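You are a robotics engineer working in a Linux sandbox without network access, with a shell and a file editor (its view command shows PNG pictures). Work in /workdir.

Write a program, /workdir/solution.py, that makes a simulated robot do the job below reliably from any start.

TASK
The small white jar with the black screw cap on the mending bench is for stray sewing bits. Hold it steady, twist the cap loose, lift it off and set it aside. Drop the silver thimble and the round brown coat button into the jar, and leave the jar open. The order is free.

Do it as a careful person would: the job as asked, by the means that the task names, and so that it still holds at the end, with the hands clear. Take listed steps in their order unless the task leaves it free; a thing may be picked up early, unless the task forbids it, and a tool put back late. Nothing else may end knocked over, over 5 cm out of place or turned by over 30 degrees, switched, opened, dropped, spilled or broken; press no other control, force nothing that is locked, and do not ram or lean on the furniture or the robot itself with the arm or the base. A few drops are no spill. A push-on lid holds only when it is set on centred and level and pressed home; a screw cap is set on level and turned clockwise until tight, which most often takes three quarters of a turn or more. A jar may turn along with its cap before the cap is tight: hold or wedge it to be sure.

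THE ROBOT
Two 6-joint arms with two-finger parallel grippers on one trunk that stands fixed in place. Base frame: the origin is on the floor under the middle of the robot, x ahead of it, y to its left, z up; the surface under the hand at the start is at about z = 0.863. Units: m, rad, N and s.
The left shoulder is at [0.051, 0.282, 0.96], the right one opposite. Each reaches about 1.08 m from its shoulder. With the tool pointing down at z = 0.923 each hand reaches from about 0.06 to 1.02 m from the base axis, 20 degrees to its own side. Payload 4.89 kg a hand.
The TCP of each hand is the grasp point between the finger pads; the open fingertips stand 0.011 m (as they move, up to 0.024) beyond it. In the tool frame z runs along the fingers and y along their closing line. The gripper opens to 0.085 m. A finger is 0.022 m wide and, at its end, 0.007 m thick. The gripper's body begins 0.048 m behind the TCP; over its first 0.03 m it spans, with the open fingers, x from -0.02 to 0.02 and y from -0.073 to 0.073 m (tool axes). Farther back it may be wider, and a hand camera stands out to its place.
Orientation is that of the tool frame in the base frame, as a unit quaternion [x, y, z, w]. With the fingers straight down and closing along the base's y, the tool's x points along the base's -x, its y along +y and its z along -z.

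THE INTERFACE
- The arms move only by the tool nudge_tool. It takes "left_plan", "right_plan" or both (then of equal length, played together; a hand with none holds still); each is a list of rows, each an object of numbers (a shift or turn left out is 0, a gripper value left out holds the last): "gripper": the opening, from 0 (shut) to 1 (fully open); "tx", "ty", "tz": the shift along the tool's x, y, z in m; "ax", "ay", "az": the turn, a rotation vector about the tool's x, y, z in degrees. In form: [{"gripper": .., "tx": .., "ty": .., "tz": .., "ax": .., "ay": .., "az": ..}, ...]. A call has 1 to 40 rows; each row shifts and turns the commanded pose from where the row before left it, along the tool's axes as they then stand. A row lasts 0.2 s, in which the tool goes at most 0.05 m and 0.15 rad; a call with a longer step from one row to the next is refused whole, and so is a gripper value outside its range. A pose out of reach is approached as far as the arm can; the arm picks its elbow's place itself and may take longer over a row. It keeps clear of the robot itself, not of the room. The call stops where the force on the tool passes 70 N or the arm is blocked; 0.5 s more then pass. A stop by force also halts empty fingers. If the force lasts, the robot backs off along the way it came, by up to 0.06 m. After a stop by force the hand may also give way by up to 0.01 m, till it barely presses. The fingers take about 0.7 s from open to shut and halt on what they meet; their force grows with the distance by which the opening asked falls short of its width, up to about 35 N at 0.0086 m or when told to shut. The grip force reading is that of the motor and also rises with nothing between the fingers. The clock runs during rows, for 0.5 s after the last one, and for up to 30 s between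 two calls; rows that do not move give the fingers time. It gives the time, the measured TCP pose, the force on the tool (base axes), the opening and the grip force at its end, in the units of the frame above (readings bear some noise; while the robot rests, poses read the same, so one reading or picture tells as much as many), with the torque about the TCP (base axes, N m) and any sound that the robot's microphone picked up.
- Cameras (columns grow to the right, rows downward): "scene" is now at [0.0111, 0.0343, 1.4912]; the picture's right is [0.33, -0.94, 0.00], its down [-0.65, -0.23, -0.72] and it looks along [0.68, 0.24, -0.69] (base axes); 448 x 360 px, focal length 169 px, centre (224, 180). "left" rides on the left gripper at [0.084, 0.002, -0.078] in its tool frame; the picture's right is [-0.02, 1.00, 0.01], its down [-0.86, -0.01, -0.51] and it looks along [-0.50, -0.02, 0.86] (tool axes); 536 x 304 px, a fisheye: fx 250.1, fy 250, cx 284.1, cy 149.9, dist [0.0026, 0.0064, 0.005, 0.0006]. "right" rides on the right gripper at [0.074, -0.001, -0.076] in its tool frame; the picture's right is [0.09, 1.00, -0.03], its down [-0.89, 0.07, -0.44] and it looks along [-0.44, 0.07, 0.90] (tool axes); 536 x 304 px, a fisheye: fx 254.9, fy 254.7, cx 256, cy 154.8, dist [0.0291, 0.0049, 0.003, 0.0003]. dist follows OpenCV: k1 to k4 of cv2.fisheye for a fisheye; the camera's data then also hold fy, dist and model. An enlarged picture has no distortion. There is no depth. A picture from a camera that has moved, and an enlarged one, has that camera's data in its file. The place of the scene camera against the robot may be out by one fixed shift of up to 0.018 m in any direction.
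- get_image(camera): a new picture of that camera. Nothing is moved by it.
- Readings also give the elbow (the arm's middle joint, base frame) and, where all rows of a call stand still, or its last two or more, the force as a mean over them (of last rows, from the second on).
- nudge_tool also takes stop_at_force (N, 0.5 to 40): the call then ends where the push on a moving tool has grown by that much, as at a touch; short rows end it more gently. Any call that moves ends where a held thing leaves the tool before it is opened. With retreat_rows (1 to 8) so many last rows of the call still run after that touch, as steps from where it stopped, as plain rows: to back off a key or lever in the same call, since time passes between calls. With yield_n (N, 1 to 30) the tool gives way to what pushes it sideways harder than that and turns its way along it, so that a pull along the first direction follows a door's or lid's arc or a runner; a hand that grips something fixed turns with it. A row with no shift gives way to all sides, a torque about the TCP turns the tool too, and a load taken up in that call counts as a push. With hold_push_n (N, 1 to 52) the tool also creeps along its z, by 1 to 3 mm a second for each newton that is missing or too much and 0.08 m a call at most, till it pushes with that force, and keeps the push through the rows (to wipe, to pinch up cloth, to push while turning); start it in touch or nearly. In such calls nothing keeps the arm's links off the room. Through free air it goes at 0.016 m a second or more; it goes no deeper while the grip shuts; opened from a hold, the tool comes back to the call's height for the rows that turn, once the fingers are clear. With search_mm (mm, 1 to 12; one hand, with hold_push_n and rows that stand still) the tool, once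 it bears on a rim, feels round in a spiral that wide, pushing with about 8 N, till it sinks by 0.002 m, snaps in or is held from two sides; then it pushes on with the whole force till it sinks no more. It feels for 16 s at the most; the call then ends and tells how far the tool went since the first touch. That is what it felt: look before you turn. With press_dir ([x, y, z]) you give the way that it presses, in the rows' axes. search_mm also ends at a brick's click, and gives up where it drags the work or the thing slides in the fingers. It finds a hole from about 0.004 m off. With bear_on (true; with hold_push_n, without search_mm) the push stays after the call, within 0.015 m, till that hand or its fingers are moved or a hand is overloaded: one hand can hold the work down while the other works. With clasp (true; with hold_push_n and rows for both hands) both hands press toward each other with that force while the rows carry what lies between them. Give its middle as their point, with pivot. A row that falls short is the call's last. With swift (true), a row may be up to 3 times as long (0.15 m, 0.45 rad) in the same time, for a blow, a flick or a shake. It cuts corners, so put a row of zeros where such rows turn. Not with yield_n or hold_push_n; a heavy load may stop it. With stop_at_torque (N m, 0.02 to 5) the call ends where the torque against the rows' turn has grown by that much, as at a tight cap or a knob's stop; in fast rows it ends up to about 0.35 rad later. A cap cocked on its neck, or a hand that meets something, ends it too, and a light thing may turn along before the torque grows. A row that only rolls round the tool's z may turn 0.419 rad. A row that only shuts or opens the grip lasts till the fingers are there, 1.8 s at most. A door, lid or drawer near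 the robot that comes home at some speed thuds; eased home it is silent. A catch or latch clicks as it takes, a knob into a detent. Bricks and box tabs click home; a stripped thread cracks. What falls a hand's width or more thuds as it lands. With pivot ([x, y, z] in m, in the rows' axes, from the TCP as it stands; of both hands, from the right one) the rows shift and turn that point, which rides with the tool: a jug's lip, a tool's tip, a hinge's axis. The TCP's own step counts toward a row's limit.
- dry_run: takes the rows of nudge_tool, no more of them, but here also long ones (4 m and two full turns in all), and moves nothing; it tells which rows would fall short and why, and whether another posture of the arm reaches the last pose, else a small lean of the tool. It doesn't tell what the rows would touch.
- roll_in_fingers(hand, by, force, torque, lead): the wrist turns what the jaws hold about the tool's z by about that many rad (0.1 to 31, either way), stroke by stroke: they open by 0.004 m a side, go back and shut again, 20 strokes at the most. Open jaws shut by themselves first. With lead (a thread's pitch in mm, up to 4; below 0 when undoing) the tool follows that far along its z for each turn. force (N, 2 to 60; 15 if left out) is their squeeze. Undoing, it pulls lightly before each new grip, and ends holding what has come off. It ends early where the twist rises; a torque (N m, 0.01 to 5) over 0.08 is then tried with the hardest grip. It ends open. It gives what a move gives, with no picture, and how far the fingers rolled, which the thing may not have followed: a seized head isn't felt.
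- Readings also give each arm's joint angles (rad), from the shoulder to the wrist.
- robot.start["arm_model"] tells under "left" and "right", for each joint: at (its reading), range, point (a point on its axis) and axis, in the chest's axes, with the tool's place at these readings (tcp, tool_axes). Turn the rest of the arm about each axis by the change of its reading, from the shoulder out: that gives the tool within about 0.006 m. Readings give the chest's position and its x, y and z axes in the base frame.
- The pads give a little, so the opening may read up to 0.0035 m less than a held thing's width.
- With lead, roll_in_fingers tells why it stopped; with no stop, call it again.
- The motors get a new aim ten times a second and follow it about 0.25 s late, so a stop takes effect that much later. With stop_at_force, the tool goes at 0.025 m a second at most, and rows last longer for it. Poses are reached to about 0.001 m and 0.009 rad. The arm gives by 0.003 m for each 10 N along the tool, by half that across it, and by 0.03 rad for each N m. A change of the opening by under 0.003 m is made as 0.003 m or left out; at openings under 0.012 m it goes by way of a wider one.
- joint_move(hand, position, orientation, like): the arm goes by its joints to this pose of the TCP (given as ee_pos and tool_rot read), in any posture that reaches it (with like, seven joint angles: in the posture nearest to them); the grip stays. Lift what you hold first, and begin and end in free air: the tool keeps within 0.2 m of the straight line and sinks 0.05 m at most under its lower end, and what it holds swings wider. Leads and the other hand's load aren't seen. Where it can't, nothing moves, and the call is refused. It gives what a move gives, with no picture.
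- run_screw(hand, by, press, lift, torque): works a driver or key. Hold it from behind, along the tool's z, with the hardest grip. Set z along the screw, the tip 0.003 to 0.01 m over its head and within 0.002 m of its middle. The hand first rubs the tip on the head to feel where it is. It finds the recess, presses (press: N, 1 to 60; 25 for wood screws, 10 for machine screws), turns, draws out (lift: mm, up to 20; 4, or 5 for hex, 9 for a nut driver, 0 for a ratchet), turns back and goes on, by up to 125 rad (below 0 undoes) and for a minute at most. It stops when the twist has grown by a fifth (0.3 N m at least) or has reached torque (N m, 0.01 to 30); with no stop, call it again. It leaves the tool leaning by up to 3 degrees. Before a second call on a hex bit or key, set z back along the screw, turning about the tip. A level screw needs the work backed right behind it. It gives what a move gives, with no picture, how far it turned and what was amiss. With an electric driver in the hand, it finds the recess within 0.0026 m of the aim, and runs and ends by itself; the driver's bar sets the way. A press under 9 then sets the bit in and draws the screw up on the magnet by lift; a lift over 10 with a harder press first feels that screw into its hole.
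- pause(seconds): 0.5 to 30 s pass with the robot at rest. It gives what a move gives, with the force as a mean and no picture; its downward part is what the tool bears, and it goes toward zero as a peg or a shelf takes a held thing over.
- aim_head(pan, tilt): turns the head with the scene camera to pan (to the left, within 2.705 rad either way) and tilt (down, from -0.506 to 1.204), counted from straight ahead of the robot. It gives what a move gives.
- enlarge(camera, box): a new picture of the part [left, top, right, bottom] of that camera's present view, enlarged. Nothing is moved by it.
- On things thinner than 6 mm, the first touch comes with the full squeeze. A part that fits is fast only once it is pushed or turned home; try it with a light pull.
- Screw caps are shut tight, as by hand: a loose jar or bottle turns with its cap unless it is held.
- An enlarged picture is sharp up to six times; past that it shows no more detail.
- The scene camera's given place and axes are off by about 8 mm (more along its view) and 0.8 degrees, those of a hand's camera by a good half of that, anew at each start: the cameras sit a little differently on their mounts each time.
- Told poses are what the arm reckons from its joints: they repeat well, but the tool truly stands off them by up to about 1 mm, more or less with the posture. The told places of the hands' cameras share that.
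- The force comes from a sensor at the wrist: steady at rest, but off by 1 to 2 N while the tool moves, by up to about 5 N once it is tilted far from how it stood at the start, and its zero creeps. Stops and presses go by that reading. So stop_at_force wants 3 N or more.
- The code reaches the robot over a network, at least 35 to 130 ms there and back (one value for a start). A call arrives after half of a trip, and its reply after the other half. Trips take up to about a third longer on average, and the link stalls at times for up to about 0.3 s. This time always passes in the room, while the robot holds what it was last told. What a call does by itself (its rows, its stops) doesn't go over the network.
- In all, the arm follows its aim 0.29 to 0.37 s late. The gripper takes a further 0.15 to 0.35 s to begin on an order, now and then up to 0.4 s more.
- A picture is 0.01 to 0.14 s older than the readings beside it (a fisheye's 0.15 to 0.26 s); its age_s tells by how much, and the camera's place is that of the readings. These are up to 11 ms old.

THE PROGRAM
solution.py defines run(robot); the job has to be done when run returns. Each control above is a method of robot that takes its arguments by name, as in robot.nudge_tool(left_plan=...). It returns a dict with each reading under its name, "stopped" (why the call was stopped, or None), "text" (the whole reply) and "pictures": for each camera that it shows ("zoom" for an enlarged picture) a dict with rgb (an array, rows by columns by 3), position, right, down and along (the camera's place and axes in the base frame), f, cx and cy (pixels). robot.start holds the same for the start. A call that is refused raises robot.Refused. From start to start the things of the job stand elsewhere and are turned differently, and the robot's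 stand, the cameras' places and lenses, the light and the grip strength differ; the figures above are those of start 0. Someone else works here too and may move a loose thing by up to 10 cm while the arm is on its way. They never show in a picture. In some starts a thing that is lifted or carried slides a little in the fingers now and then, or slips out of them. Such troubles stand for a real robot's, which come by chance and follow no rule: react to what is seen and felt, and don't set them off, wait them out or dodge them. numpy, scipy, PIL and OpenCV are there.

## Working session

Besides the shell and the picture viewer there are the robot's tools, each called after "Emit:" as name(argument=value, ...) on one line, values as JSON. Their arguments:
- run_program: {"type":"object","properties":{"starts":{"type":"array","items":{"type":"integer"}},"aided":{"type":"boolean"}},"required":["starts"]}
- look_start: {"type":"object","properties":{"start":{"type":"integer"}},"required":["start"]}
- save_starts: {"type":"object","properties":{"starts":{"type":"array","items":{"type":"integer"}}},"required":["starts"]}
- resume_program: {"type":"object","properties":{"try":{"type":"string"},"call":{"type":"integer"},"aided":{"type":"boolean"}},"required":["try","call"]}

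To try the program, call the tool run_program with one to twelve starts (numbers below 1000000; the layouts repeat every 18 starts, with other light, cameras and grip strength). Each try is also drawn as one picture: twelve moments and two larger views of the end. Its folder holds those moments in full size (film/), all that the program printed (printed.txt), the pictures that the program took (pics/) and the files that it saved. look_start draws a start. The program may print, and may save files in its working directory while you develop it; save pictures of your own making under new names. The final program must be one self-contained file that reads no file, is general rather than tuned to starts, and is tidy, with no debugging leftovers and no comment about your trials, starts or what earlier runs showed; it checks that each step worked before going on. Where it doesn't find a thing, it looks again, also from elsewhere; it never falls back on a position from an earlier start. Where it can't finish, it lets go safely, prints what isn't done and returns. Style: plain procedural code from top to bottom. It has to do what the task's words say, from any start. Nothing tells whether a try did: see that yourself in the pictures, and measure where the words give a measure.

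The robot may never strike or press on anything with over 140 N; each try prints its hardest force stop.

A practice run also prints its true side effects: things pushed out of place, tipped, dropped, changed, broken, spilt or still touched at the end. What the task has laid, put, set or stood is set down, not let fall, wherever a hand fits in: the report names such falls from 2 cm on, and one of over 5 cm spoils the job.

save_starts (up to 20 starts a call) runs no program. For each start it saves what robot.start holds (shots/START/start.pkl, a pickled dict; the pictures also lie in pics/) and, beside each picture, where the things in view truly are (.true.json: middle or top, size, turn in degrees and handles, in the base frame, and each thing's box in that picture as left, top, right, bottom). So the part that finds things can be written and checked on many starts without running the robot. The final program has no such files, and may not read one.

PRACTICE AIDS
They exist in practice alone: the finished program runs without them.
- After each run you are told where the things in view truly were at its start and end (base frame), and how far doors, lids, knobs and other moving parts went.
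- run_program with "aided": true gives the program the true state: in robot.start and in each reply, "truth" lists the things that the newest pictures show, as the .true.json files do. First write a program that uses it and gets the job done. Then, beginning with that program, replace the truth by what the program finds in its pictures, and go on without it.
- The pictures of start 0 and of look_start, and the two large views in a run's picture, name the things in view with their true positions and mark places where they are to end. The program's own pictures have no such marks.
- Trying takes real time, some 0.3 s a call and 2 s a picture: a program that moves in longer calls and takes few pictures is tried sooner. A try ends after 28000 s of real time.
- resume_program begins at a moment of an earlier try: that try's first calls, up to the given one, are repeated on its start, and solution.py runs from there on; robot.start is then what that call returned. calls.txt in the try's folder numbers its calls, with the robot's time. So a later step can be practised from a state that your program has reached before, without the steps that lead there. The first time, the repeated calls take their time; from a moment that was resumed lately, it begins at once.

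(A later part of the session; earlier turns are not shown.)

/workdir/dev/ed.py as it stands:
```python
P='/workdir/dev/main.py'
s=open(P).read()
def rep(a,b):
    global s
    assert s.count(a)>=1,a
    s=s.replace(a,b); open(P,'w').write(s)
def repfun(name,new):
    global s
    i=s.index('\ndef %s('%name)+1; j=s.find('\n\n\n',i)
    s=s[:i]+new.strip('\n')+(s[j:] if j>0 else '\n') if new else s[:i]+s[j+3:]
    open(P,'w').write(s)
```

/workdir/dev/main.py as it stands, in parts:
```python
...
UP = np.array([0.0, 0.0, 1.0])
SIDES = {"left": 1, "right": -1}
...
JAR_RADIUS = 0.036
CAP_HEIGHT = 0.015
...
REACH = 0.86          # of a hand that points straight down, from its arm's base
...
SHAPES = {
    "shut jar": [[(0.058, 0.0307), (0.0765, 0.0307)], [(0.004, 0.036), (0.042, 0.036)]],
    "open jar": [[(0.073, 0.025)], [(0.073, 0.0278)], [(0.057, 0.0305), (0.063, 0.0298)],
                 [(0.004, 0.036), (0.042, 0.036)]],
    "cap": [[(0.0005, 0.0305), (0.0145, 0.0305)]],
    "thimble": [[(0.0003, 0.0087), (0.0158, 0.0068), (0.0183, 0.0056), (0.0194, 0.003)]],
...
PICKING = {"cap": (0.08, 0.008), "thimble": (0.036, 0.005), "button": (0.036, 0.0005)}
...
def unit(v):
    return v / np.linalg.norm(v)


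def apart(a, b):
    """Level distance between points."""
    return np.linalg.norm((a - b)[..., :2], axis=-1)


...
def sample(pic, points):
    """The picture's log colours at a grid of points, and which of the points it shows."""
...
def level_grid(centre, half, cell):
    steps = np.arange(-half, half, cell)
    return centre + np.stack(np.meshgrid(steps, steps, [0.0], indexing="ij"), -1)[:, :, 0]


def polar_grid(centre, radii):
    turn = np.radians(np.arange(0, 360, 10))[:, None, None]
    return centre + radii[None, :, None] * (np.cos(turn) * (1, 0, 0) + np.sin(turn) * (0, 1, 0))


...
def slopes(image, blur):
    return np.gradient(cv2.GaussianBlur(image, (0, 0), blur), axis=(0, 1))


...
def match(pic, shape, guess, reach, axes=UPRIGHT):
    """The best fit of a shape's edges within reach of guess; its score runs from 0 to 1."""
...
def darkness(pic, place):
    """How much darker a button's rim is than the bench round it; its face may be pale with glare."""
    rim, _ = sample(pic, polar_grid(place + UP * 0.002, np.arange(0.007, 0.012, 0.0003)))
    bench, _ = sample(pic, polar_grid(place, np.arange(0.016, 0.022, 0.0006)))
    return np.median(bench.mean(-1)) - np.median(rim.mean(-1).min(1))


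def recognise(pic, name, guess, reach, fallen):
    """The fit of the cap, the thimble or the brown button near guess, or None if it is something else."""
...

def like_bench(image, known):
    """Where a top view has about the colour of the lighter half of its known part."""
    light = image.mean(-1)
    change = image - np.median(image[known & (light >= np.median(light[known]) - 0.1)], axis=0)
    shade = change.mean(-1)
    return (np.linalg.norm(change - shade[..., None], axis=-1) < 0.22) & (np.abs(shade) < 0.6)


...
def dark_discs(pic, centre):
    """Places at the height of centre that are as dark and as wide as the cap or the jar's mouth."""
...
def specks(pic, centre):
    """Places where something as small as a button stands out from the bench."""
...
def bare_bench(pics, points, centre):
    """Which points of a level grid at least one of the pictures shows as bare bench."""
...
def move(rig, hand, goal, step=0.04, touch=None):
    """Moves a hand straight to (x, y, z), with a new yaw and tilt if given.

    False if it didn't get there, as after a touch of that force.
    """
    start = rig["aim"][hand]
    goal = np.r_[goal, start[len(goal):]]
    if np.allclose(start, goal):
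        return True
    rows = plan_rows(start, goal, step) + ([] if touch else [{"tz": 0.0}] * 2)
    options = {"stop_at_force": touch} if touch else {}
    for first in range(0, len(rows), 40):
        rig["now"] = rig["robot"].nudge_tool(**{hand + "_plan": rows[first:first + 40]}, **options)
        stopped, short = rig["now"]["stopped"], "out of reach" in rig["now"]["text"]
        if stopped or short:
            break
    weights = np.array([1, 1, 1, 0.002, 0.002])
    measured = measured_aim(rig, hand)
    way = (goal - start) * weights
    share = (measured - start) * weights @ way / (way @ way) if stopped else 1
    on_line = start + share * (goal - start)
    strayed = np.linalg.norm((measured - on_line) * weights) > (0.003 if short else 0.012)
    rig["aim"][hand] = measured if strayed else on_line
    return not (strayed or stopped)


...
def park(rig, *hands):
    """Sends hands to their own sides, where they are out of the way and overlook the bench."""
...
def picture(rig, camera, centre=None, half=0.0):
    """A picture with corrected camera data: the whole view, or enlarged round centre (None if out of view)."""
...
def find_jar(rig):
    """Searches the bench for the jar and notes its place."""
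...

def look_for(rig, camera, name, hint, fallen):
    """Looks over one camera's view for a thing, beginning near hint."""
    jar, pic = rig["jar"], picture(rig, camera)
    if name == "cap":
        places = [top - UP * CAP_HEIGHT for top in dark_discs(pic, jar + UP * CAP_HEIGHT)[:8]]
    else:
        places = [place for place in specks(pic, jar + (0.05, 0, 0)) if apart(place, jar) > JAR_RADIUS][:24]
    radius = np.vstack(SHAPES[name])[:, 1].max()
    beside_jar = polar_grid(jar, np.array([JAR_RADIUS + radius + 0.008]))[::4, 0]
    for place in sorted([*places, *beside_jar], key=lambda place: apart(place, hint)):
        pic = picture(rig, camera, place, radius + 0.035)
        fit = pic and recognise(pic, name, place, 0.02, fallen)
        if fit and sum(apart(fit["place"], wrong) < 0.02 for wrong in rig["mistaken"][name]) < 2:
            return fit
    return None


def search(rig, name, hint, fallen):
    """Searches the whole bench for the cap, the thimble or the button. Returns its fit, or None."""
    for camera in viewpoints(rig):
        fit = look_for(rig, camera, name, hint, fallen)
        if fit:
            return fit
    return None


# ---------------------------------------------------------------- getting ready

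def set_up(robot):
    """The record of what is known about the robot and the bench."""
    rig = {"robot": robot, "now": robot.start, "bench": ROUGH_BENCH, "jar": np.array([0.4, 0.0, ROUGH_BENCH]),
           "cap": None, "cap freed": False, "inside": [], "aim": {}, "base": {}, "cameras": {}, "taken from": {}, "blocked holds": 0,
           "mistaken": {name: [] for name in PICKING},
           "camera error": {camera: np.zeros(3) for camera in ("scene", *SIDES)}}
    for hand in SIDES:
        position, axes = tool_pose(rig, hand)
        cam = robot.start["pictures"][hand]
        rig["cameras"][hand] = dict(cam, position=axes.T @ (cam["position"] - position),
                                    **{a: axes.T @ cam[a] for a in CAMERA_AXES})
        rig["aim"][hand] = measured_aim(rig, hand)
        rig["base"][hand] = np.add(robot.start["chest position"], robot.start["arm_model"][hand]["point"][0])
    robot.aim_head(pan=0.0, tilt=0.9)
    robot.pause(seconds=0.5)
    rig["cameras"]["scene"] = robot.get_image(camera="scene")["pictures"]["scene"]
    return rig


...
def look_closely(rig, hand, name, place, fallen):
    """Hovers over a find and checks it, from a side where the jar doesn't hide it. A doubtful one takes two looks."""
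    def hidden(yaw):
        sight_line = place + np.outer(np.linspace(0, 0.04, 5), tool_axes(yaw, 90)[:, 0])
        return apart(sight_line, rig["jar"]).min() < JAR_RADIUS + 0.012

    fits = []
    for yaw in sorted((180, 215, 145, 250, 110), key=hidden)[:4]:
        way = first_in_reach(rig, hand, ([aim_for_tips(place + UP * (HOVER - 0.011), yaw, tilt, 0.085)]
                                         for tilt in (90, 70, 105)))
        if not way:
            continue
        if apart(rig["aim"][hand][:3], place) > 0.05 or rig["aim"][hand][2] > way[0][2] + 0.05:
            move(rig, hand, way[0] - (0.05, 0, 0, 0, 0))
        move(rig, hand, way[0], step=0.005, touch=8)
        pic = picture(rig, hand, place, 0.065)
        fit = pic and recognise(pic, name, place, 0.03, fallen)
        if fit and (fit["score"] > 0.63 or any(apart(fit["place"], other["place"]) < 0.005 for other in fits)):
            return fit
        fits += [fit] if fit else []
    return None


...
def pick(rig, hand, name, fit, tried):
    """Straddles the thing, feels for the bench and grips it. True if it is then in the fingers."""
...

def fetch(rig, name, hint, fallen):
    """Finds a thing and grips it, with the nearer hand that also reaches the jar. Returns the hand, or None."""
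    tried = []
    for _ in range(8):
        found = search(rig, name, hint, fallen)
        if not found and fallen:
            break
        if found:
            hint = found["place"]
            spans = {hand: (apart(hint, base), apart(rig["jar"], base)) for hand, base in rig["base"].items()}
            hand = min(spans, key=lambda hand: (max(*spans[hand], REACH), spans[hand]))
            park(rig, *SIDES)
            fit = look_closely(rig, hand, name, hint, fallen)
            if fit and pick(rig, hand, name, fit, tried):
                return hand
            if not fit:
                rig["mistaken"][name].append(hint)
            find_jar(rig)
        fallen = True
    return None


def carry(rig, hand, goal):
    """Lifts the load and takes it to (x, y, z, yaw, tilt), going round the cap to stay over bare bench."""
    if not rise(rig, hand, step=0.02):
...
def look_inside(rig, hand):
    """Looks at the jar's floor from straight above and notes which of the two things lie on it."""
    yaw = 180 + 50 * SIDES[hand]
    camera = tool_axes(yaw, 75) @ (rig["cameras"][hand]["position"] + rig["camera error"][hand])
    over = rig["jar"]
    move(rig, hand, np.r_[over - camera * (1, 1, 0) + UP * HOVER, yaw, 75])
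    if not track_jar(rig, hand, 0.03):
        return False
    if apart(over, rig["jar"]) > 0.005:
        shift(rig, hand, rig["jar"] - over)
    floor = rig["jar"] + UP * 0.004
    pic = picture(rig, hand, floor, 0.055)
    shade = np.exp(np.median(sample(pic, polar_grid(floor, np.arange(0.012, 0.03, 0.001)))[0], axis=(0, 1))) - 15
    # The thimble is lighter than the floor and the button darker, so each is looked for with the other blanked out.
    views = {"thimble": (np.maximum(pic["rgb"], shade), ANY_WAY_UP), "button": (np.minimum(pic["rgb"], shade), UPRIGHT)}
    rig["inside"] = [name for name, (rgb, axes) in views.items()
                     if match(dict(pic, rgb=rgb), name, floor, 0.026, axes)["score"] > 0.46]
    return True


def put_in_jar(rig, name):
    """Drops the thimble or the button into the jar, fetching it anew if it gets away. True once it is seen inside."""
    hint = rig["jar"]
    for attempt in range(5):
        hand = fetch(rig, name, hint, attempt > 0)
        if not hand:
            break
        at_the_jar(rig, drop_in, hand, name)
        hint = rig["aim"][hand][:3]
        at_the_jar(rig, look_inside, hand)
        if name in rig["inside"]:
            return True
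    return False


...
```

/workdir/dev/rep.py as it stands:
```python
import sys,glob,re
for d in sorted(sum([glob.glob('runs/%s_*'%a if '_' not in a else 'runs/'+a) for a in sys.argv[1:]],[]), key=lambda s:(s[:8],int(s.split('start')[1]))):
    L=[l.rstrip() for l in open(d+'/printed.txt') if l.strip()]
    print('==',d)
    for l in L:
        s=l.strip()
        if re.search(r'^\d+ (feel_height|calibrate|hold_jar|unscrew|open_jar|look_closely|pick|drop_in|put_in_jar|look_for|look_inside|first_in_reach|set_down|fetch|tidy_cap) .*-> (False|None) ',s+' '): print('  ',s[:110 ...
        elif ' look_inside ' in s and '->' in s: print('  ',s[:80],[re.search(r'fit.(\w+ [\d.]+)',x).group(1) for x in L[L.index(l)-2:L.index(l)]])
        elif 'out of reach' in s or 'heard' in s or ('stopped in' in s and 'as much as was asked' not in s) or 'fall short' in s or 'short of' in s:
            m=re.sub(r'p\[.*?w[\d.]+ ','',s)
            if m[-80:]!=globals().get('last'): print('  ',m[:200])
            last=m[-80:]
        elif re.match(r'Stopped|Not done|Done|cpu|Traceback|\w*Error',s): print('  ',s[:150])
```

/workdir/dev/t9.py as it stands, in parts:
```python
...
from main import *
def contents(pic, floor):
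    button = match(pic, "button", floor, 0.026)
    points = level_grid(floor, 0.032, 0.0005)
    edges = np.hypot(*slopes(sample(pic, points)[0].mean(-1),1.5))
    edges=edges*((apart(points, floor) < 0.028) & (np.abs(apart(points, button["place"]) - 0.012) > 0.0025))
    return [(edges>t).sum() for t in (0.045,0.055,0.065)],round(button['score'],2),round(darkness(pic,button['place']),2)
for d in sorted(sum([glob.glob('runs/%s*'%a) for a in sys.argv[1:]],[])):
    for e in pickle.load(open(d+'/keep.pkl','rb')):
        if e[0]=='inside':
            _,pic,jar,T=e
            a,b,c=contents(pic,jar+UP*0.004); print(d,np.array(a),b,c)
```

View /workdir/dev/m1.png

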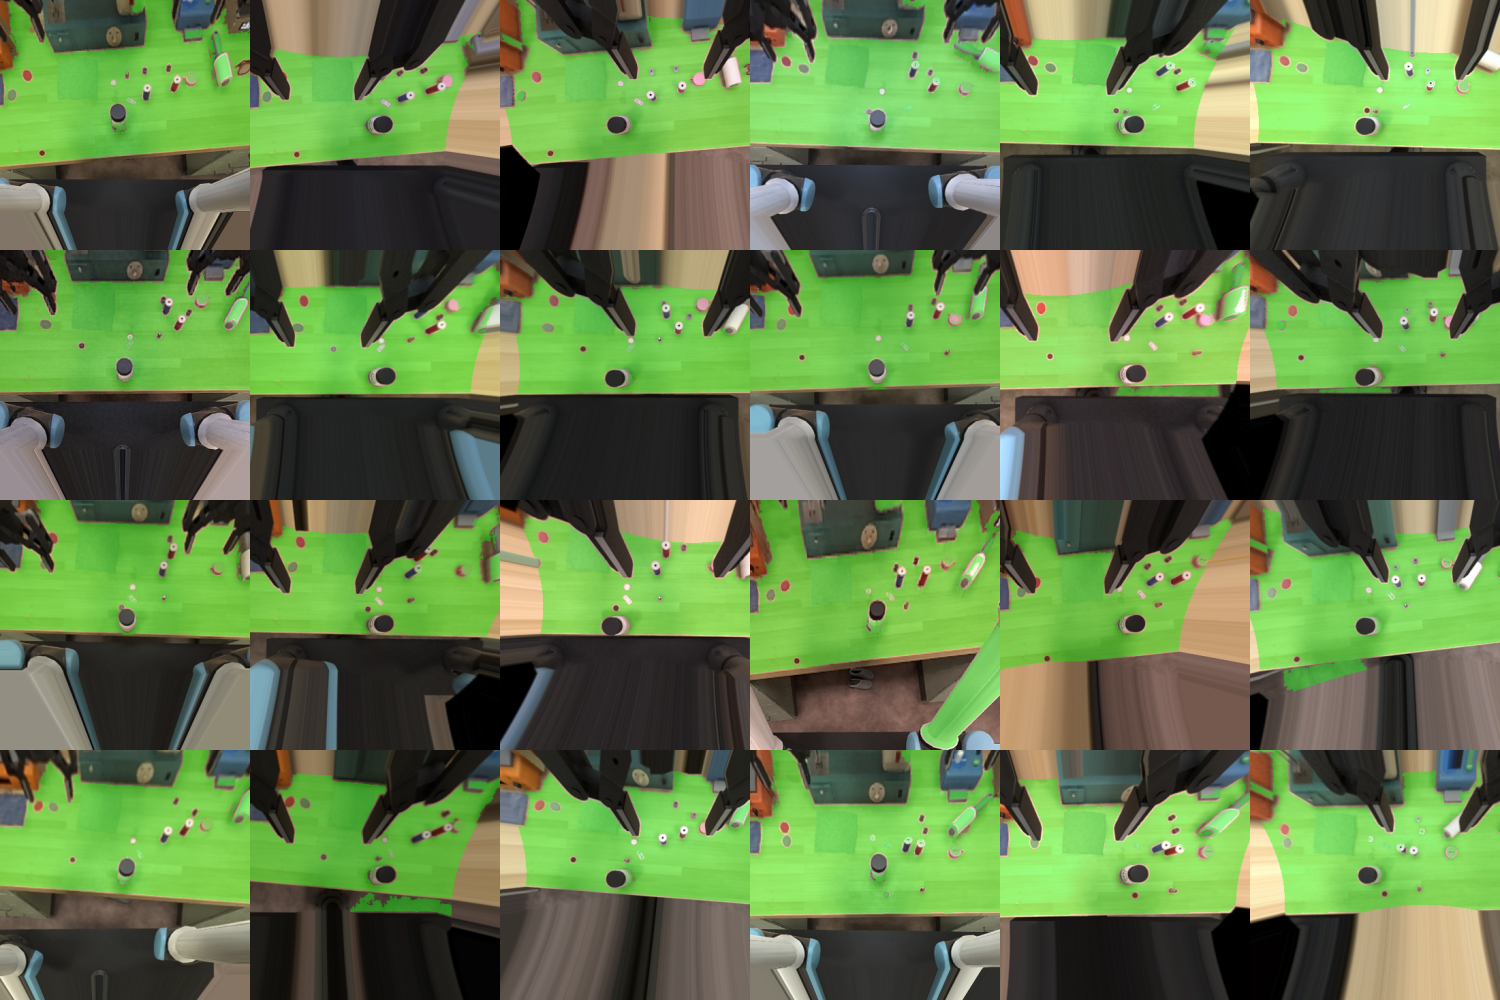

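```bash
cd /workdir/dev; cp main.py main_v2.py; python - <<'EOF'
from ed import *
repfun('look_for','''
def look_for(rig, camera, name, hint, fallen):
    """Looks for a thing wherever one camera has a steep view of the bare bench, beginning near hint."""
    jar, whole = rig["jar"], picture(rig, camera)
    radius = np.vstack(SHAPES[name])[:, 1].max()
    points = level_grid(jar, 0.6, 0.003)
    bare = bare_bench([whole], points, jar)

    def in_plain_view(place):
        around = bare[np.abs(apart(points, place) - radius - 0.02) < 0.015]
        return (apart(place, jar) > JAR_RADIUS and unit(whole["position"] - place)[2] > 0.5
                and around.sum() > 0.3 * around.size)

    if name == "cap":
        places = [top - UP * CAP_HEIGHT for top in dark_discs(whole, jar + UP * CAP_HEIGHT)]
    else:
        places = specks(whole, jar + (0.05, 0, 0))
    beside_jar = polar_grid(jar, np.array([JAR_RADIUS + radius + 0.008]))[::4, 0]
    places = list(filter(in_plain_view, [*beside_jar, *places[:60]]))[:32]
    for place in sorted(places, key=lambda place: apart(place, hint)):
        pic = picture(rig, camera, place, radius + 0.035)
        fit = pic and recognise(pic, name, place, 0.02, fallen)
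        if (fit and in_plain_view(fit["place"])
                and sum(apart(fit["place"], wrong) < 0.02 for wrong in rig["mistaken"][name]) < 2):
            return fit
    return None
''')
rep('''def like_bench(image, known):''','''def contents(pic, floor):
    """Which things a view from straight above shows on the jar's floor.

    The thimble may lie anyhow, so it is told by the strong edges that aren't the button's.
    """
    button = match(pic, "button", floor, 0.026)
    points = level_grid(floor, 0.032, 0.0005)
    edges = np.hypot(*slopes(sample(pic, points)[0].mean(-1), 1.5)) > 0.065
    edges &= (apart(points, floor) < 0.028) & (np.abs(apart(points, button["place"]) - 0.012) > 0.0025)
    return {"button": button["score"] > 0.42 and darkness(pic, button["place"]) > 0.5, "thimble": edges.sum() > 120}


def like_bench(image, known):''')
i=s.index('    floor = rig["jar"] + UP * 0.004\n'); 
import ed
s=ed.s
i=s.index('    floor = rig["jar"] + UP * 0.004\n'); j=s.index('    return True',i)
rep(s[i:j],'''    floor = rig["jar"] + UP * 0.004
    rig["inside"] = contents(picture(rig, hand, floor, 0.055), floor)
''')
rep('if name in rig["inside"]:','if rig["inside"][name]:')
rep('''           "cap": None, "cap freed": False, "inside": [], "aim": {}, "base": {}, "cameras": {}, "taken from": {}, "blocked holds": 0,
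           "mistaken": {name: [] for name in PICKING},''','''           "cap": None, "cap freed": False, "blocked holds": 0, "inside": {}, "taken from": {},
           "mistaken": {name: [] for name in PICKING}, "aim": {}, "base": {}, "cameras": {},''')
repfun('fetch','''
def fetch(rig, name, hint, fallen):
    """Finds a thing and grips it, with the nearer hand that also reaches the jar. Returns the hand, or None."""
    tried = []
    for _ in range(8):
        found = search(rig, name, hint, fallen)
        if not found and fallen:
            break
        if found:
            place = found["place"]
            spans = {hand: (apart(place, base), apart(rig["jar"], base)) for hand, base in rig["base"].items()}
            hand = min(spans, key=lambda hand: (max(*spans[hand], REACH), spans[hand]))
            park(rig, *SIDES)
            fit = look_closely(rig, hand, name, place, fallen)
            if not fit:
                rig["mistaken"][name].append(place)
            elif pick(rig, hand, name, fit, tried):
                return hand
            else:
                hint = fit["place"]
            find_jar(rig)
        fallen = True
    return None
''')
rep('fit["score"] > 0.63 or','fit["score"] > 0.66 or')
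EOF
cd ..; cat dev/main.py dev/dbg.py > solution.py; python -c "import solution"; sed -i 's/\[re.search(r.fit.*L.index(l)\]\])/s[-70:])/' dev/rep.py; grep look_inside dev/rep.py
```

```text
        if re.search(r'^\d+ (feel_height|calibrate|hold_jar|unscrew|open_jar|look_closely|pick|drop_in|put_in_jar|look_for|look_inside|first_in_reach|set_down|fetch|tidy_cap) .*-> (False|None) ',s+' '): print('  ',s[:110])
        elif ' look_inside ' in s and '->' in s: print('  ',s[:80],s[-70:])
```

Emit:
run_program(starts=[12,13,14,15,16,17], aided=true)

```text
start 12: the program ran to its end; ended at 224 s after 160 calls; force stops 0; side effects: none; picture: runs/015_start12/film.png
truly, at the start (base frame, m): odds jar middle [0.289, -0.006, 0.906], turned 171.0 degrees; thimble middle [0.37, -0.106, 0.879], turned -18.0 degrees; coat button middle [0.475, 0.206, 0.871], turned -158.0 degrees; heat press clamp lever middle [0.808, 0.349, 1.082], turned to 100.0 degrees (shut 0.0, open 100.0); thread spool middle [0.493, -0.258, 0.894], turned -139.0 degrees; thread spool middle [0.518, -0.148, 0.894], turned 140.0 degrees; iron-on patch middle [0.645, 0.355, 0.87], turned -139.0 degrees; bobbin winder middle [0.776, -0.127, 1.146], slid to 0.0 (shut 0.0, open 0.014); odds jar cap middle [0.289, -0.006, 0.938], turned 171.0 degrees; iron-on patch middle [0.652, 0.427, 0.87], turned 149.0 degrees; presser foot lever middle [0.839, 0.187, 1.032], slid to 0.0002 (shut 0.0, open 0.015); empty bobbin middle [0.56, -0.193, 0.875], turned 167.0 degrees; heat press dial middle [0.72, 0.447, 0.9], turned to 0.0 degrees (shut 0.0, open 200.0); sewing tape measure middle [0.509, -0.326, 0.877], turned -100.0 degrees; sewing machine run switch middle [0.739, -0.135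, 0.994], turned to -10.0 degrees (shut -10.0, open 10.0); sewing machine handwheel middle [0.797, -0.208, 1.079], turned to 0.0 degrees (shut 0.0, open 360.0)
truly, at the end (base frame, m): odds jar middle [0.289, -0.005, 0.906], turned 175.0 degrees; thimble middle [0.3, 0.013, 0.884], turned -64.0 degrees; coat button middle [0.291, -0.004, 0.875], turned -152.0 degrees; odds jar cap middle [0.315, -0.173, 0.877], turned 60.0 degrees; thread spool middle [0.493, -0.258, 0.894], turned -139.0 degrees; sewing tape measure middle [0.509, -0.326, 0.877], turned -100.0 degrees; lint roller middle [0.568, -0.431, 0.895], turned -143.0 degrees; thread spool middle [0.518, -0.148, 0.894], turned 140.0 degrees; empty bobbin middle [0.56, -0.193, 0.875], turned 167.0 degrees; empty bobbin middle [0.604, -0.28, 0.875], turned 161.0 degrees; size tab middle [0.421, -0.013, 0.87], turned -137.0 degrees; iron-on patch middle [0.645, 0.355, 0.87], turned -139.0 degrees; coat button middle [0.457, -0.011, 0.871], turned 174.0 degrees; folded glasses middle [0.482, -0.639, 0.89], turned -89.0 degrees; iron-on patch middle [0.652, 0.427, 0.87], turned 149.0 degrees
truly, parts that move: heat press clamp lever turns from 0 (shut) to 100 (open) degrees: 100 at the start, 100 to 100 on the way, 100 at the end; bobbin winder slides from 0 (shut) to 14 (open) mm: 0 at the start, 0 to 0 on the way, 0 at the end; presser foot lever slides from 0 (shut) to 15 (open) mm: 0.2 at the start, 0.2 to 0.2 on the way, 0.2 at the end; heat press dial turns from 0 (shut) to 200 (open) degrees: 0 at the start, 0 to 0 on the way, 0 at the end; sewing machine run switch turns from -10 (shut) to 10 (open) degrees: -10 at the start, -10 to -10 on the way, -10 at the end; sewing machine handwheel turns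 from 0 (shut) to 360 (open) degrees: 0 at the start, 0 to 0 on the way, 0 at the end; stitch count dial turns from 0 (shut) to 90 (open) degrees: 0 at the start, 0 to 0 on the way, 0 at the end; sewing machine power switch turns from -10 (shut) to 10 (open) degrees: -10 at the start, -10 to -10 on the way, -10 at the end

start 13: the program ran to its end; ended at 229 s after 170 calls; force stops 0; side effects: none; picture: runs/015_start13/film.png
truly, at the start (base frame, m): odds jar middle [0.649, -0.082, 0.891], turned 174.0 degrees; thimble middle [0.535, -0.183, 0.864], turned -71.0 degrees; coat button middle [0.542, 0.19, 0.856], turned -90.0 degrees; odds jar cap middle [0.649, -0.082, 0.923], turned 174.0 degrees; thread spool middle [0.674, -0.255, 0.879], turned 135.0 degrees; thread spool middle [0.682, -0.324, 0.879], turned -137.0 degrees
truly, at the end (base frame, m): odds jar middle [0.647, -0.082, 0.891], turned 175.0 degrees; thimble middle [0.65, -0.089, 0.869], turned -104.0 degrees; coat button middle [0.648, -0.081, 0.86], turned -90.0 degrees; thread spool middle [0.682, -0.324, 0.879], turned -137.0 degrees; thread spool middle [0.674, -0.255, 0.879], turned 135.0 degrees; lint roller middle [0.747, -0.495, 0.88], turned 168.0 degrees; iron-on patch middle [0.717, 0.349, 0.855], turned -131.0 degrees; sewing tape measure middle [0.772, -0.374, 0.862], turned -82.0 degrees; iron-on patch middle [0.783, 0.375, 0.855], turned -143.0 degrees; empty bobbin middle [0.814, -0.319, 0.86], turned -141.0 degrees; heat press clamp lever middle [0.958, 0.33, 1.067], turned to 100.0 degrees (shut 0.0, open 100.0); odds jar cap middle [0.743, -0.176, 0.862], turned 63.0 degrees; empty bobbin middle [0.83, -0.27, 0.86], turned 135.0 degrees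; heat press dial middle [0.863, 0.422, 0.885], turned to 0.0 degrees (shut 0.0, open 200.0); denim offcut middle [0.782, 0.496, 0.856], its own corners [[0.714, 0.57, 0.856], [0.71, 0.433, 0.857], [0.847, 0.425, 0.855], [0.851, 0.562, 0.857]], 100% lying open; cocktail napkin middle [0.789, 0.096, 0.855], its own corners [[0.706, 0.196, 0.855], [0.689, 0.019, 0.855], [0.866, 0.001, 0.855], [0.883, 0.177, 0.855]], 100% lying open
truly, parts that move: heat press clamp lever turns from 0 (shut) to 100 (open) degrees: 100 at the start, 100 to 100 on the way, 100 at the end; heat press dial turns from 0 (shut) to 200 (open) degrees: 0 at the start, 0 to 0 on the way, 0 at the end; shuttle cover turns from 0 (shut) to 80 (open) degrees: -0 at the start, -0 to -0 on the way, -0 at the end; presser foot lever slides from 0 (shut) to 15 (open) mm: 0.2 at the start, 0.2 to 0.2 on the way, 0.2 at the end; stitch count dial turns from 0 (shut) to 90 (open) degrees: 0 at the start, 0 to 0 on the way, 0 at the end; sewing machine run switch turns from -10 (shut) to 10 (open) degrees: -10 at the start, -10 to -10 on the way, -10 at the end; sewing machine power switch turns from -10 (shut) to 10 (open) degrees: -10 at the start, -10 to -10 on the way, -10 at the end; bobbin winder slides from 0 (shut) to 14 (open) mm: 0 at the start, 0 to 0 on the way, 0 at the end

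start 14: the program ran to its end; ended at 245 s after 176 calls; force stops 0; side effects: none; picture: runs/015_start14/film.png
truly, at the start (base frame, m): odds jar middle [0.639, 0.021, 0.89], turned -160.0 degrees; thimble middle [0.688, -0.341, 0.863], turned 154.0 degrees; coat button middle [0.576, 0.358, 0.855], turned 24.0 degrees; odds jar cap middle [0.639, 0.021, 0.922], turned -160.0 degrees; size tab middle [0.715, -0.046, 0.854], turned -50.0 degrees; thread spool middle [0.837, -0.179, 0.878], turned 162.0 degrees
truly, at the end (base frame, m): odds jar middle [0.639, 0.022, 0.89], turned -160.0 degrees; thimble middle [0.617, 0.019, 0.865], turned 14.0 degrees; coat button middle [0.647, 0.004, 0.859], turned 55.0 degrees; odds jar cap middle [0.651, -0.109, 0.861], turned 91.0 degrees; thread spool middle [0.837, -0.179, 0.878], turned 162.0 degrees; iron-on patch middle [0.821, 0.443, 0.854], turned 171.0 degrees; thread spool middle [0.884, -0.195, 0.878], turned 157.0 degrees; size tab middle [0.715, -0.046, 0.854], turned -50.0 degrees; iron-on patch middle [0.88, 0.459, 0.854], turned 149.0 degrees; cocktail napkin middle [0.897, 0.188, 0.854], its own corners [[0.803, 0.276, 0.854], [0.808, 0.099, 0.854], [0.985, 0.102, 0.854], [0.981, 0.279, 0.854]], 100% lying open; sewing tape measure middle [0.942, -0.235, 0.861], turned 93.0 degrees; heat press clamp lever middle [1.036, 0.441, 1.066], turned to 100.0 degrees (shut 0.0, open 100.0); denim offcut middle [0.841, 0.584, 0.855], its own corners [[0.763, 0.649, 0.854], [0.777, 0.512, 0.855], [0.914, 0.521, 0.854], [0.9, 0.657, 0.856]], 100% lying open; coat button middle [0.797, 0.02, 0.855], turned -175.0 degrees; heat press dial middle [0.93, 0.52, 0.884], turned to 0.0 degrees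 (shut 0.0, open 200.0); lint roller middle [0.996, -0.455, 0.879], turned -168.0 degrees
truly, parts that move: heat press clamp lever turns from 0 (shut) to 100 (open) degrees: 100 at the start, 100 to 100 on the way, 100 at the end; heat press dial turns from 0 (shut) to 200 (open) degrees: 0 at the start, 0 to 0 on the way, 0 at the end; stitch count dial turns from 0 (shut) to 90 (open) degrees: 0 at the start, 0 to 0 on the way, 0 at the end; sewing machine run switch turns from -10 (shut) to 10 (open) degrees: -10 at the start, -10 to -10 on the way, -10 at the end; sewing machine power switch turns from -10 (shut) to 10 (open) degrees: -10 at the start, -10 to -10 on the way, -10 at the end; shuttle cover turns from 0 (shut) to 80 (open) degrees: -0 at the start, -0 to -0 on the way, -0 at the end

start 15: the program ran to its end; ended at 255 s after 178 calls; force stops 0; side effects: none; picture: runs/015_start15/film.png
truly, at the start (base frame, m): odds jar middle [0.239, -0.029, 0.888], turned 178.0 degrees; thimble middle [0.309, -0.261, 0.862], turned 56.0 degrees; coat button middle [0.284, 0.086, 0.853], turned -1.0 degrees; thread tension dial middle [0.702, 0.11, 1.087], turned to 90.0 degrees (shut 0.0, open 180.0); cocktail napkin middle [0.547, 0.146, 0.852], its own corners [[0.463, 0.244, 0.852], [0.449, 0.068, 0.852], [0.626, 0.052, 0.852], [0.64, 0.229, 0.853]], 100% lying open; needle bar middle [0.74, 0.186, 0.98], slid to -0.0 (shut 0.0, open 0.014); thread spool middle [0.777, -0.014, 1.147], turned 179.0 degrees; thread spool middle [0.452, -0.229, 0.877], turned -174.0 degrees; presser foot lever middle [0.759, 0.225, 1.015], slid to 0.0002 (shut 0.0, open 0.015); bobbin winder middle [0.727, -0.094, 1.129], slid to 0.0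 (shut 0.0, open 0.014); coat button middle [0.404, -0.009, 0.853], turned 179.0 degrees; shuttle cover middle [0.671, 0.187, 0.892], turned to -0.0 degrees (shut 0.0, open 80.0); lint roller middle [0.53, -0.479, 0.877], turned -160.0 degrees; heat press clamp lever middle [0.713, 0.383, 1.065], turned to 100.0 degrees (shut 0.0, open 100.0); odds jar cap middle [0.239, -0.029, 0.921], turned 178.0 degrees; sewing tape measure middle [0.571, -0.348, 0.86], turned -118.0 degrees
truly, at the end (base frame, m): odds jar middle [0.24, -0.029, 0.888], turned 178.0 degrees; thimble middle [0.259, -0.019, 0.868], turned 74.0 degrees; coat button middle [0.228, -0.029, 0.857], turned 134.0 degrees; thread spool middle [0.452, -0.229, 0.877], turned -174.0 degrees; odds jar cap middle [0.309, -0.138, 0.859], turned 65.0 degrees; lint roller middle [0.53, -0.479, 0.877], turned -160.0 degrees; thread spool middle [0.461, -0.136, 0.877], turned 137.0 degrees; iron-on patch middle [0.537, 0.353, 0.853], turned -116.0 degrees; sewing tape measure middle [0.571, -0.348, 0.86], turned -118.0 degrees; empty bobbin middle [0.588, -0.231, 0.857], turned 151.0 degrees; cocktail napkin middle [0.547, 0.146, 0.852], its own corners [[0.463, 0.244, 0.852], [0.449, 0.068, 0.852], [0.626, 0.052, 0.852], [0.64, 0.229, 0.853]], 100% lying open; heat press clamp lever middle [0.713, 0.383, 1.065], turned to 100.0 degrees (shut 0.0, open 100.0); iron-on patch middle [0.615, 0.352, 0.853], turned -177.0 degrees; heat press dial middle [0.616, 0.473, 0.883], turned to 0.0 degrees (shut 0.0, open 200.0); denim offcut middle [0.533, 0.546, 0.853], its own corners [[0.463, 0.619, 0.853], [0.462, 0.482, 0.854], [0.599, 0.476, 0.853], [0.6, 0.613, 0.854]], 100% lying open; size tab middle [0.329, -0.012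, 0.852], turned -74.0 degrees
truly, parts that move: thread tension dial turns from 0 (shut) to 180 (open) degrees: 90 at the start, 90 to 90 on the way, 90 at the end; needle bar slides from 0 (shut) to 14 (open) mm: -0 at the start, -0 to -0 on the way, -0 at the end; presser foot lever slides from 0 (shut) to 15 (open) mm: 0.2 at the start, 0.2 to 0.2 on the way, 0.2 at the end; bobbin winder slides from 0 (shut) to 14 (open) mm: 0 at the start, 0 to 0 on the way, 0 at the end; shuttle cover turns from 0 (shut) to 80 (open) degrees: -0 at the start, -0 to -0 on the way, -0 at the end; heat press clamp lever turns from 0 (shut) to 100 (open) degrees: 100 at the start, 100 to 100 on the way, 100 at the end; heat press dial turns from 0 (shut) to 200 (open) degrees: 0 at the start, 0 to 0 on the way, 0 at the end; sewing machine handwheel turns from 0 (shut) to 360 (open) degrees: 0 at the start, 0 to 0 on the way, 0 at the end

start 16: the program ran to its end; ended at 259 s after 224 calls; force stops 0; side effects: none; picture: runs/015_start16/film.png
truly, at the start (base frame, m): odds jar middle [0.443, -0.064, 0.89], turned -175.0 degrees; thimble middle [0.659, -0.233, 0.864], turned 64.0 degrees; coat button middle [0.462, 0.027, 0.855], turned 151.0 degrees; thread tension dial middle [0.767, 0.088, 1.089], turned to 90.0 degrees (shut 0.0, open 180.0); sewing tape measure middle [0.534, -0.419, 0.862], turned -123.0 degrees; empty bobbin middle [0.581, -0.267, 0.86], turned -170.0 degrees; thread spool middle [0.596, -0.213, 0.879], turned 133.0 degrees; cocktail napkin middle [0.615, 0.134, 0.855], its own corners [[0.537, 0.236, 0.855], [0.513, 0.061, 0.855], [0.688, 0.035, 0.855], [0.713, 0.21, 0.855]], 100% lying open; sewing machine handwheel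 middle [0.804, -0.197, 1.064], turned to 0.0 degrees (shut 0.0, open 360.0); needle bar middle [0.81, 0.162, 0.982], slid to -0.0 (shut 0.0, open 0.014); lint roller middle [0.59, -0.521, 0.88], turned -136.0 degrees; odds jar cap middle [0.443, -0.064, 0.923], turned -175.0 degrees; presser foot lever middle [0.831, 0.2, 1.017], slid to 0.0002 (shut 0.0, open 0.015); shuttle cover middle [0.741, 0.167, 0.894], turned to -0.0 degrees (shut 0.0, open 80.0); thread spool middle [0.485, -0.156, 0.879], turned 165.0 degrees; label text dial middle [0.805, -0.379, 0.924], turned to 0.0 degrees (shut 0.0, open 180.0)
truly, at the end (base frame, m): odds jar middle [0.525, -0.013, 0.89], turned -177.0 degrees; thimble middle [0.53, -0.017, 0.871], turned 64.0 degrees; coat button middle [0.524, -0.013, 0.859], turned 176.0 degrees; heat press clamp lever middle [0.794, 0.36, 1.067], turned to 100.0 degrees (shut 0.0, open 100.0); empty bobbin middle [0.581, -0.267, 0.86], turned -170.0 degrees; thread spool middle [0.596, -0.213, 0.879], turned 133.0 degrees; sewing tape measure middle [0.534, -0.419, 0.862], turned -123.0 degrees; iron-on patch middle [0.558, 0.386, 0.855], turned 157.0 degrees; thread spool middle [0.485, -0.156, 0.879], turned 165.0 degrees; sewing machine handwheel middle [0.804, -0.197, 1.064], turned to 0.0 degrees (shut 0.0, open 360.0); iron-on patch middle [0.669, 0.326, 0.855], turned 144.0 degrees; bobbin winder middle [0.78, -0.116, 1.131], slid to 0.0 (shut 0.0, open 0.014); sewing machine run switch middle [0.744, -0.126, 0.979], turned to -10.0 degrees (shut -10.0, open 10.0); empty bobbin middle [0.59, -0.148, 0.86], turned -142.0 degrees; heat press dial middle [0.703, 0.456, 0.885], turned to 0.0 degrees (shut 0.0, open 200.0); thread tension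 dial middle [0.767, 0.088, 1.089], turned to 90.0 degrees (shut 0.0, open 180.0)
truly, parts that move: thread tension dial turns from 0 (shut) to 180 (open) degrees: 90 at the start, 90 to 90 on the way, 90 at the end; sewing machine handwheel turns from 0 (shut) to 360 (open) degrees: 0 at the start, 0 to 0 on the way, 0 at the end; needle bar slides from 0 (shut) to 14 (open) mm: -0 at the start, -0 to -0 on the way, -0 at the end; presser foot lever slides from 0 (shut) to 15 (open) mm: 0.2 at the start, 0.2 to 0.2 on the way, 0.2 at the end; shuttle cover turns from 0 (shut) to 80 (open) degrees: -0 at the start, -0 to -0 on the way, -0 at the end; label text dial turns from 0 (shut) to 180 (open) degrees: 0 at the start, 0 to 0 on the way, 0 at the end; label print button slides from 0 (shut) to 3 (open) mm: -0 at the start, -0 to -0 on the way, -0 at the end; bobbin winder slides from 0 (shut) to 14 (open) mm: 0 at the start, 0 to 0 on the way, 0 at the end

start 17: the program ran to its end; ended at 224 s after 159 calls; force stops 0; side effects: none; picture: runs/015_start17/film.png
truly, at the start (base frame, m): odds jar middle [0.294, -0.033, 0.901], turned 173.0 degrees; thimble middle [0.323, -0.154, 0.874], turned -125.0 degrees; coat button middle [0.338, 0.167, 0.866], turned 10.0 degrees; bobbin winder middle [0.751, -0.182, 1.141], slid to 0.0 (shut 0.0, open 0.014); heat press clamp lever middle [0.783, 0.294, 1.077], turned to 100.0 degrees (shut 0.0, open 100.0); sewing machine handwheel middle [0.771, -0.263, 1.074], turned to 0.0 degrees (shut 0.0, open 360.0); sewing machine run switch middle [0.714, -0.19, 0.989], turned to -10.0 degrees (shut -10.0, open 10.0); thread spool middle [0.533, -0.331, 0.889], turned -138.0 degrees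; thread spool middle [0.499, -0.194, 0.889], turned -158.0 degrees; iron-on patch middle [0.547, 0.317, 0.865], turned -120.0 degrees; presser foot lever middle [0.814, 0.132, 1.027], slid to 0.0002 (shut 0.0, open 0.015); thread spool middle [0.809, -0.108, 1.159], turned 174.0 degrees; empty bobbin middle [0.583, -0.29, 0.87], turned 158.0 degrees; iron-on patch middle [0.652, 0.268, 0.865], turned 168.0 degrees; empty bobbin middle [0.575, -0.215, 0.87], turned -150.0 degrees; cocktail napkin middle [0.596, 0.074, 0.865], its own corners [[0.522, 0.18, 0.865], [0.49, 0.005, 0.865], [0.665, -0.027, 0.865], [0.696, 0.147, 0.865]], 100% lying open
truly, at the end (base frame, m): odds jar middle [0.294, -0.035, 0.901], turned 173.0 degrees; thimble middle [0.309, -0.028, 0.876], turned 122.0 degrees; coat button middle [0.288, -0.02, 0.87], turned 20.0 degrees; thread spool middle [0.533, -0.331, 0.889], turned -138.0 degrees; odds jar cap middle [0.41, -0.151, 0.872], turned 63.0 degrees; thread spool middle [0.499, -0.194, 0.889], turned -158.0 degrees; iron-on patch middle [0.547, 0.317, 0.865], turned -120.0 degrees; size tab middle [0.347, -0.088, 0.865], turned -110.0 degrees; sewing tape measure middle [0.55, -0.453, 0.871], turned -79.0 degrees; empty bobbin middle [0.583, -0.29, 0.87], turned 158.0 degrees; empty bobbin middle [0.575, -0.215, 0.87], turned -150.0 degrees; coat button middle [0.449, -0.068, 0.866], turned 174.0 degrees; lint roller middle [0.57, -0.579, 0.89], turned 165.0 degrees; iron-on patch middle [0.652, 0.268, 0.865], turned 168.0 degrees; denim offcut middle [0.621, 0.474, 0.866], its own corners [[0.559, 0.553, 0.865], [0.544, 0.416, 0.866], [0.68, 0.397, 0.865], [0.694, 0.533, 0.867]], 100% lying open
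truly, parts that move: bobbin winder slides from 0 (shut) to 14 (open) mm: 0 at the start, 0 to 0 on the way, 0 at the end; heat press clamp lever turns from 0 (shut) to 100 (open) degrees: 100 at the start, 100 to 100 on the way, 100 at the end; sewing machine handwheel turns from 0 (shut) to 360 (open) degrees: 0 at the start, 0 to 0 on the way, 0 at the end; sewing machine run switch turns from -10 (shut) to 10 (open) degrees: -10 at the start, -10 to -10 on the way, -10 at the end; presser foot lever slides from 0 (shut) to 15 (open) mm: 0.2 at the start, 0.2 to 0.2 on the way, 0.2 at the end; heat press dial turns from 0 (shut) to 200 (open) degrees: 0 at the start, 0 to 0 on the way, 0 at the end; stitch count dial turns from 0 (shut) to 90 (open) degrees: 0 at the start, 0 to 0 on the way, 0 at the end; sewing machine power switch turns from -10 (shut) to 10 (open) degrees: -10 at the start, -10 to -10 on the way, -10 at the end
```

```bash
cd /workdir; python dev/rep.py 015 | cut -c1-190; grep -n "TRUE odds jar " runs/015_start16/printed.txt | grep -v cap | head -20
```

```text
== runs/015_start12
   180 look_inside  left -> True {'button': np.True_, 'thimble': np.False_} 0 look_inside  left -> True {'button': np.True_, 'thimble': np.False_}
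   220 look_inside  right -> True {'button': np.True_, 'thimble': np.True_} 0 look_inside  right -> True {'button': np.True_, 'thimble': np.True_}
   Done: the thimble and the button are in the open jar.
   cpu 7
== runs/015_start13
   185 look_inside  left -> True {'button': np.True_, 'thimble': np.True_} 85 look_inside  left -> True {'button': np.True_, 'thimble': np.True_}
   226 look_inside  right -> True {'button': np.True_, 'thimble': np.True_} 6 look_inside  right -> True {'button': np.True_, 'thimble': np.True_}
   Done: the thimble and the button are in the open jar.
   cpu 8
== runs/015_start14
   194 look_inside  left -> True {'button': np.True_, 'thimble': np.False_} 4 look_inside  left -> True {'button': np.True_, 'thimble': np.False_}
   241 look_inside  right -> True {'button': np.True_, 'thimble': np.True_} 1 look_inside  right -> True {'button': np.True_, 'thimble': np.True_}
   Done: the thimble and the button are in the open jar.
   cpu 8
== runs/015_start15
   169 move  left [ 0.2396 -0.0292  0.9503] 0.0040 5 -> False ['heard: thud', 'stopped in row 4 (left hand): the held thing left the tool; the commanded pose is now the measured one']
   177 look_inside  left -> True {'button': np.True_, 'thimble': np.False_} 7 look_inside  left -> True {'button': np.True_, 'thimble': np.False_}
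   210 look_inside  right -> True {'button': np.True_, 'thimble': np.False_}  look_inside  right -> True {'button': np.True_, 'thimble': np.False_}
   252 look_inside  right -> True {'button': np.True_, 'thimble': np.True_} 2 look_inside  right -> True {'button': np.True_, 'thimble': np.True_}
   Done: the thimble and the button are in the open jar.
   cpu 8
== runs/015_start16
   162 pick  left button fit(button 0.82 [0.4655 0.0246 0.8533]) list0 -> False
   207 look_inside  left -> True {'button': np.True_, 'thimble': np.True_} 07 look_inside  left -> True {'button': np.True_, 'thimble': np.True_}
   210 look_for  scene thimble [ 0.5249 -0.013   0.8533] False -> None
   254 look_inside  right -> True {'button': np.True_, 'thimble': np.True_} 4 look_inside  right -> True {'button': np.True_, 'thimble': np.True_}
   Done: the thimble and the button are in the open jar.
   cpu 11
== runs/015_start17
   180 look_inside  left -> True {'button': np.True_, 'thimble': np.False_} 0 look_inside  left -> True {'button': np.True_, 'thimble': np.False_}
   221 look_inside  right -> True {'button': np.True_, 'thimble': np.True_} 1 look_inside  right -> True {'button': np.True_, 'thimble': np.True_}
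   Done: the thimble and the button are in the open jar.
   cpu 7
1:TRUE odds jar ([0.443, -0.064, 0.89], 0) -175.0
88:TRUE odds jar ([0.443, -0.065, 0.891], 0) -175.0
101:TRUE odds jar ([0.443, -0.064, 0.891], 0) -175.0
103:TRUE odds jar ([0.443, -0.065, 0.891], 0) -175.0
106:TRUE odds jar ([0.442, -0.064, 0.891], 0) -175.0
110:TRUE odds jar ([0.444, -0.064, 0.891], 0) -175.0
116:TRUE odds jar ([0.442, -0.064, 0.891], 0) -175.0
120:TRUE odds jar ([0.444, -0.064, 0.891], 0) -175.0
126:TRUE odds jar ([0.442, -0.064, 0.891], 0) -175.0
130:TRUE odds jar ([0.443, -0.064, 0.891], 0) -175.0
133:TRUE odds jar ([0.444, -0.064, 0.891], 0) -175.0
158:TRUE odds jar ([0.443, -0.064, 0.891], 0) -175.0
160:TRUE odds jar ([0.444, -0.064, 0.89], 0) -175.0
212:TRUE odds jar ([0.525, -0.013, 0.89], 0) -177.0
```

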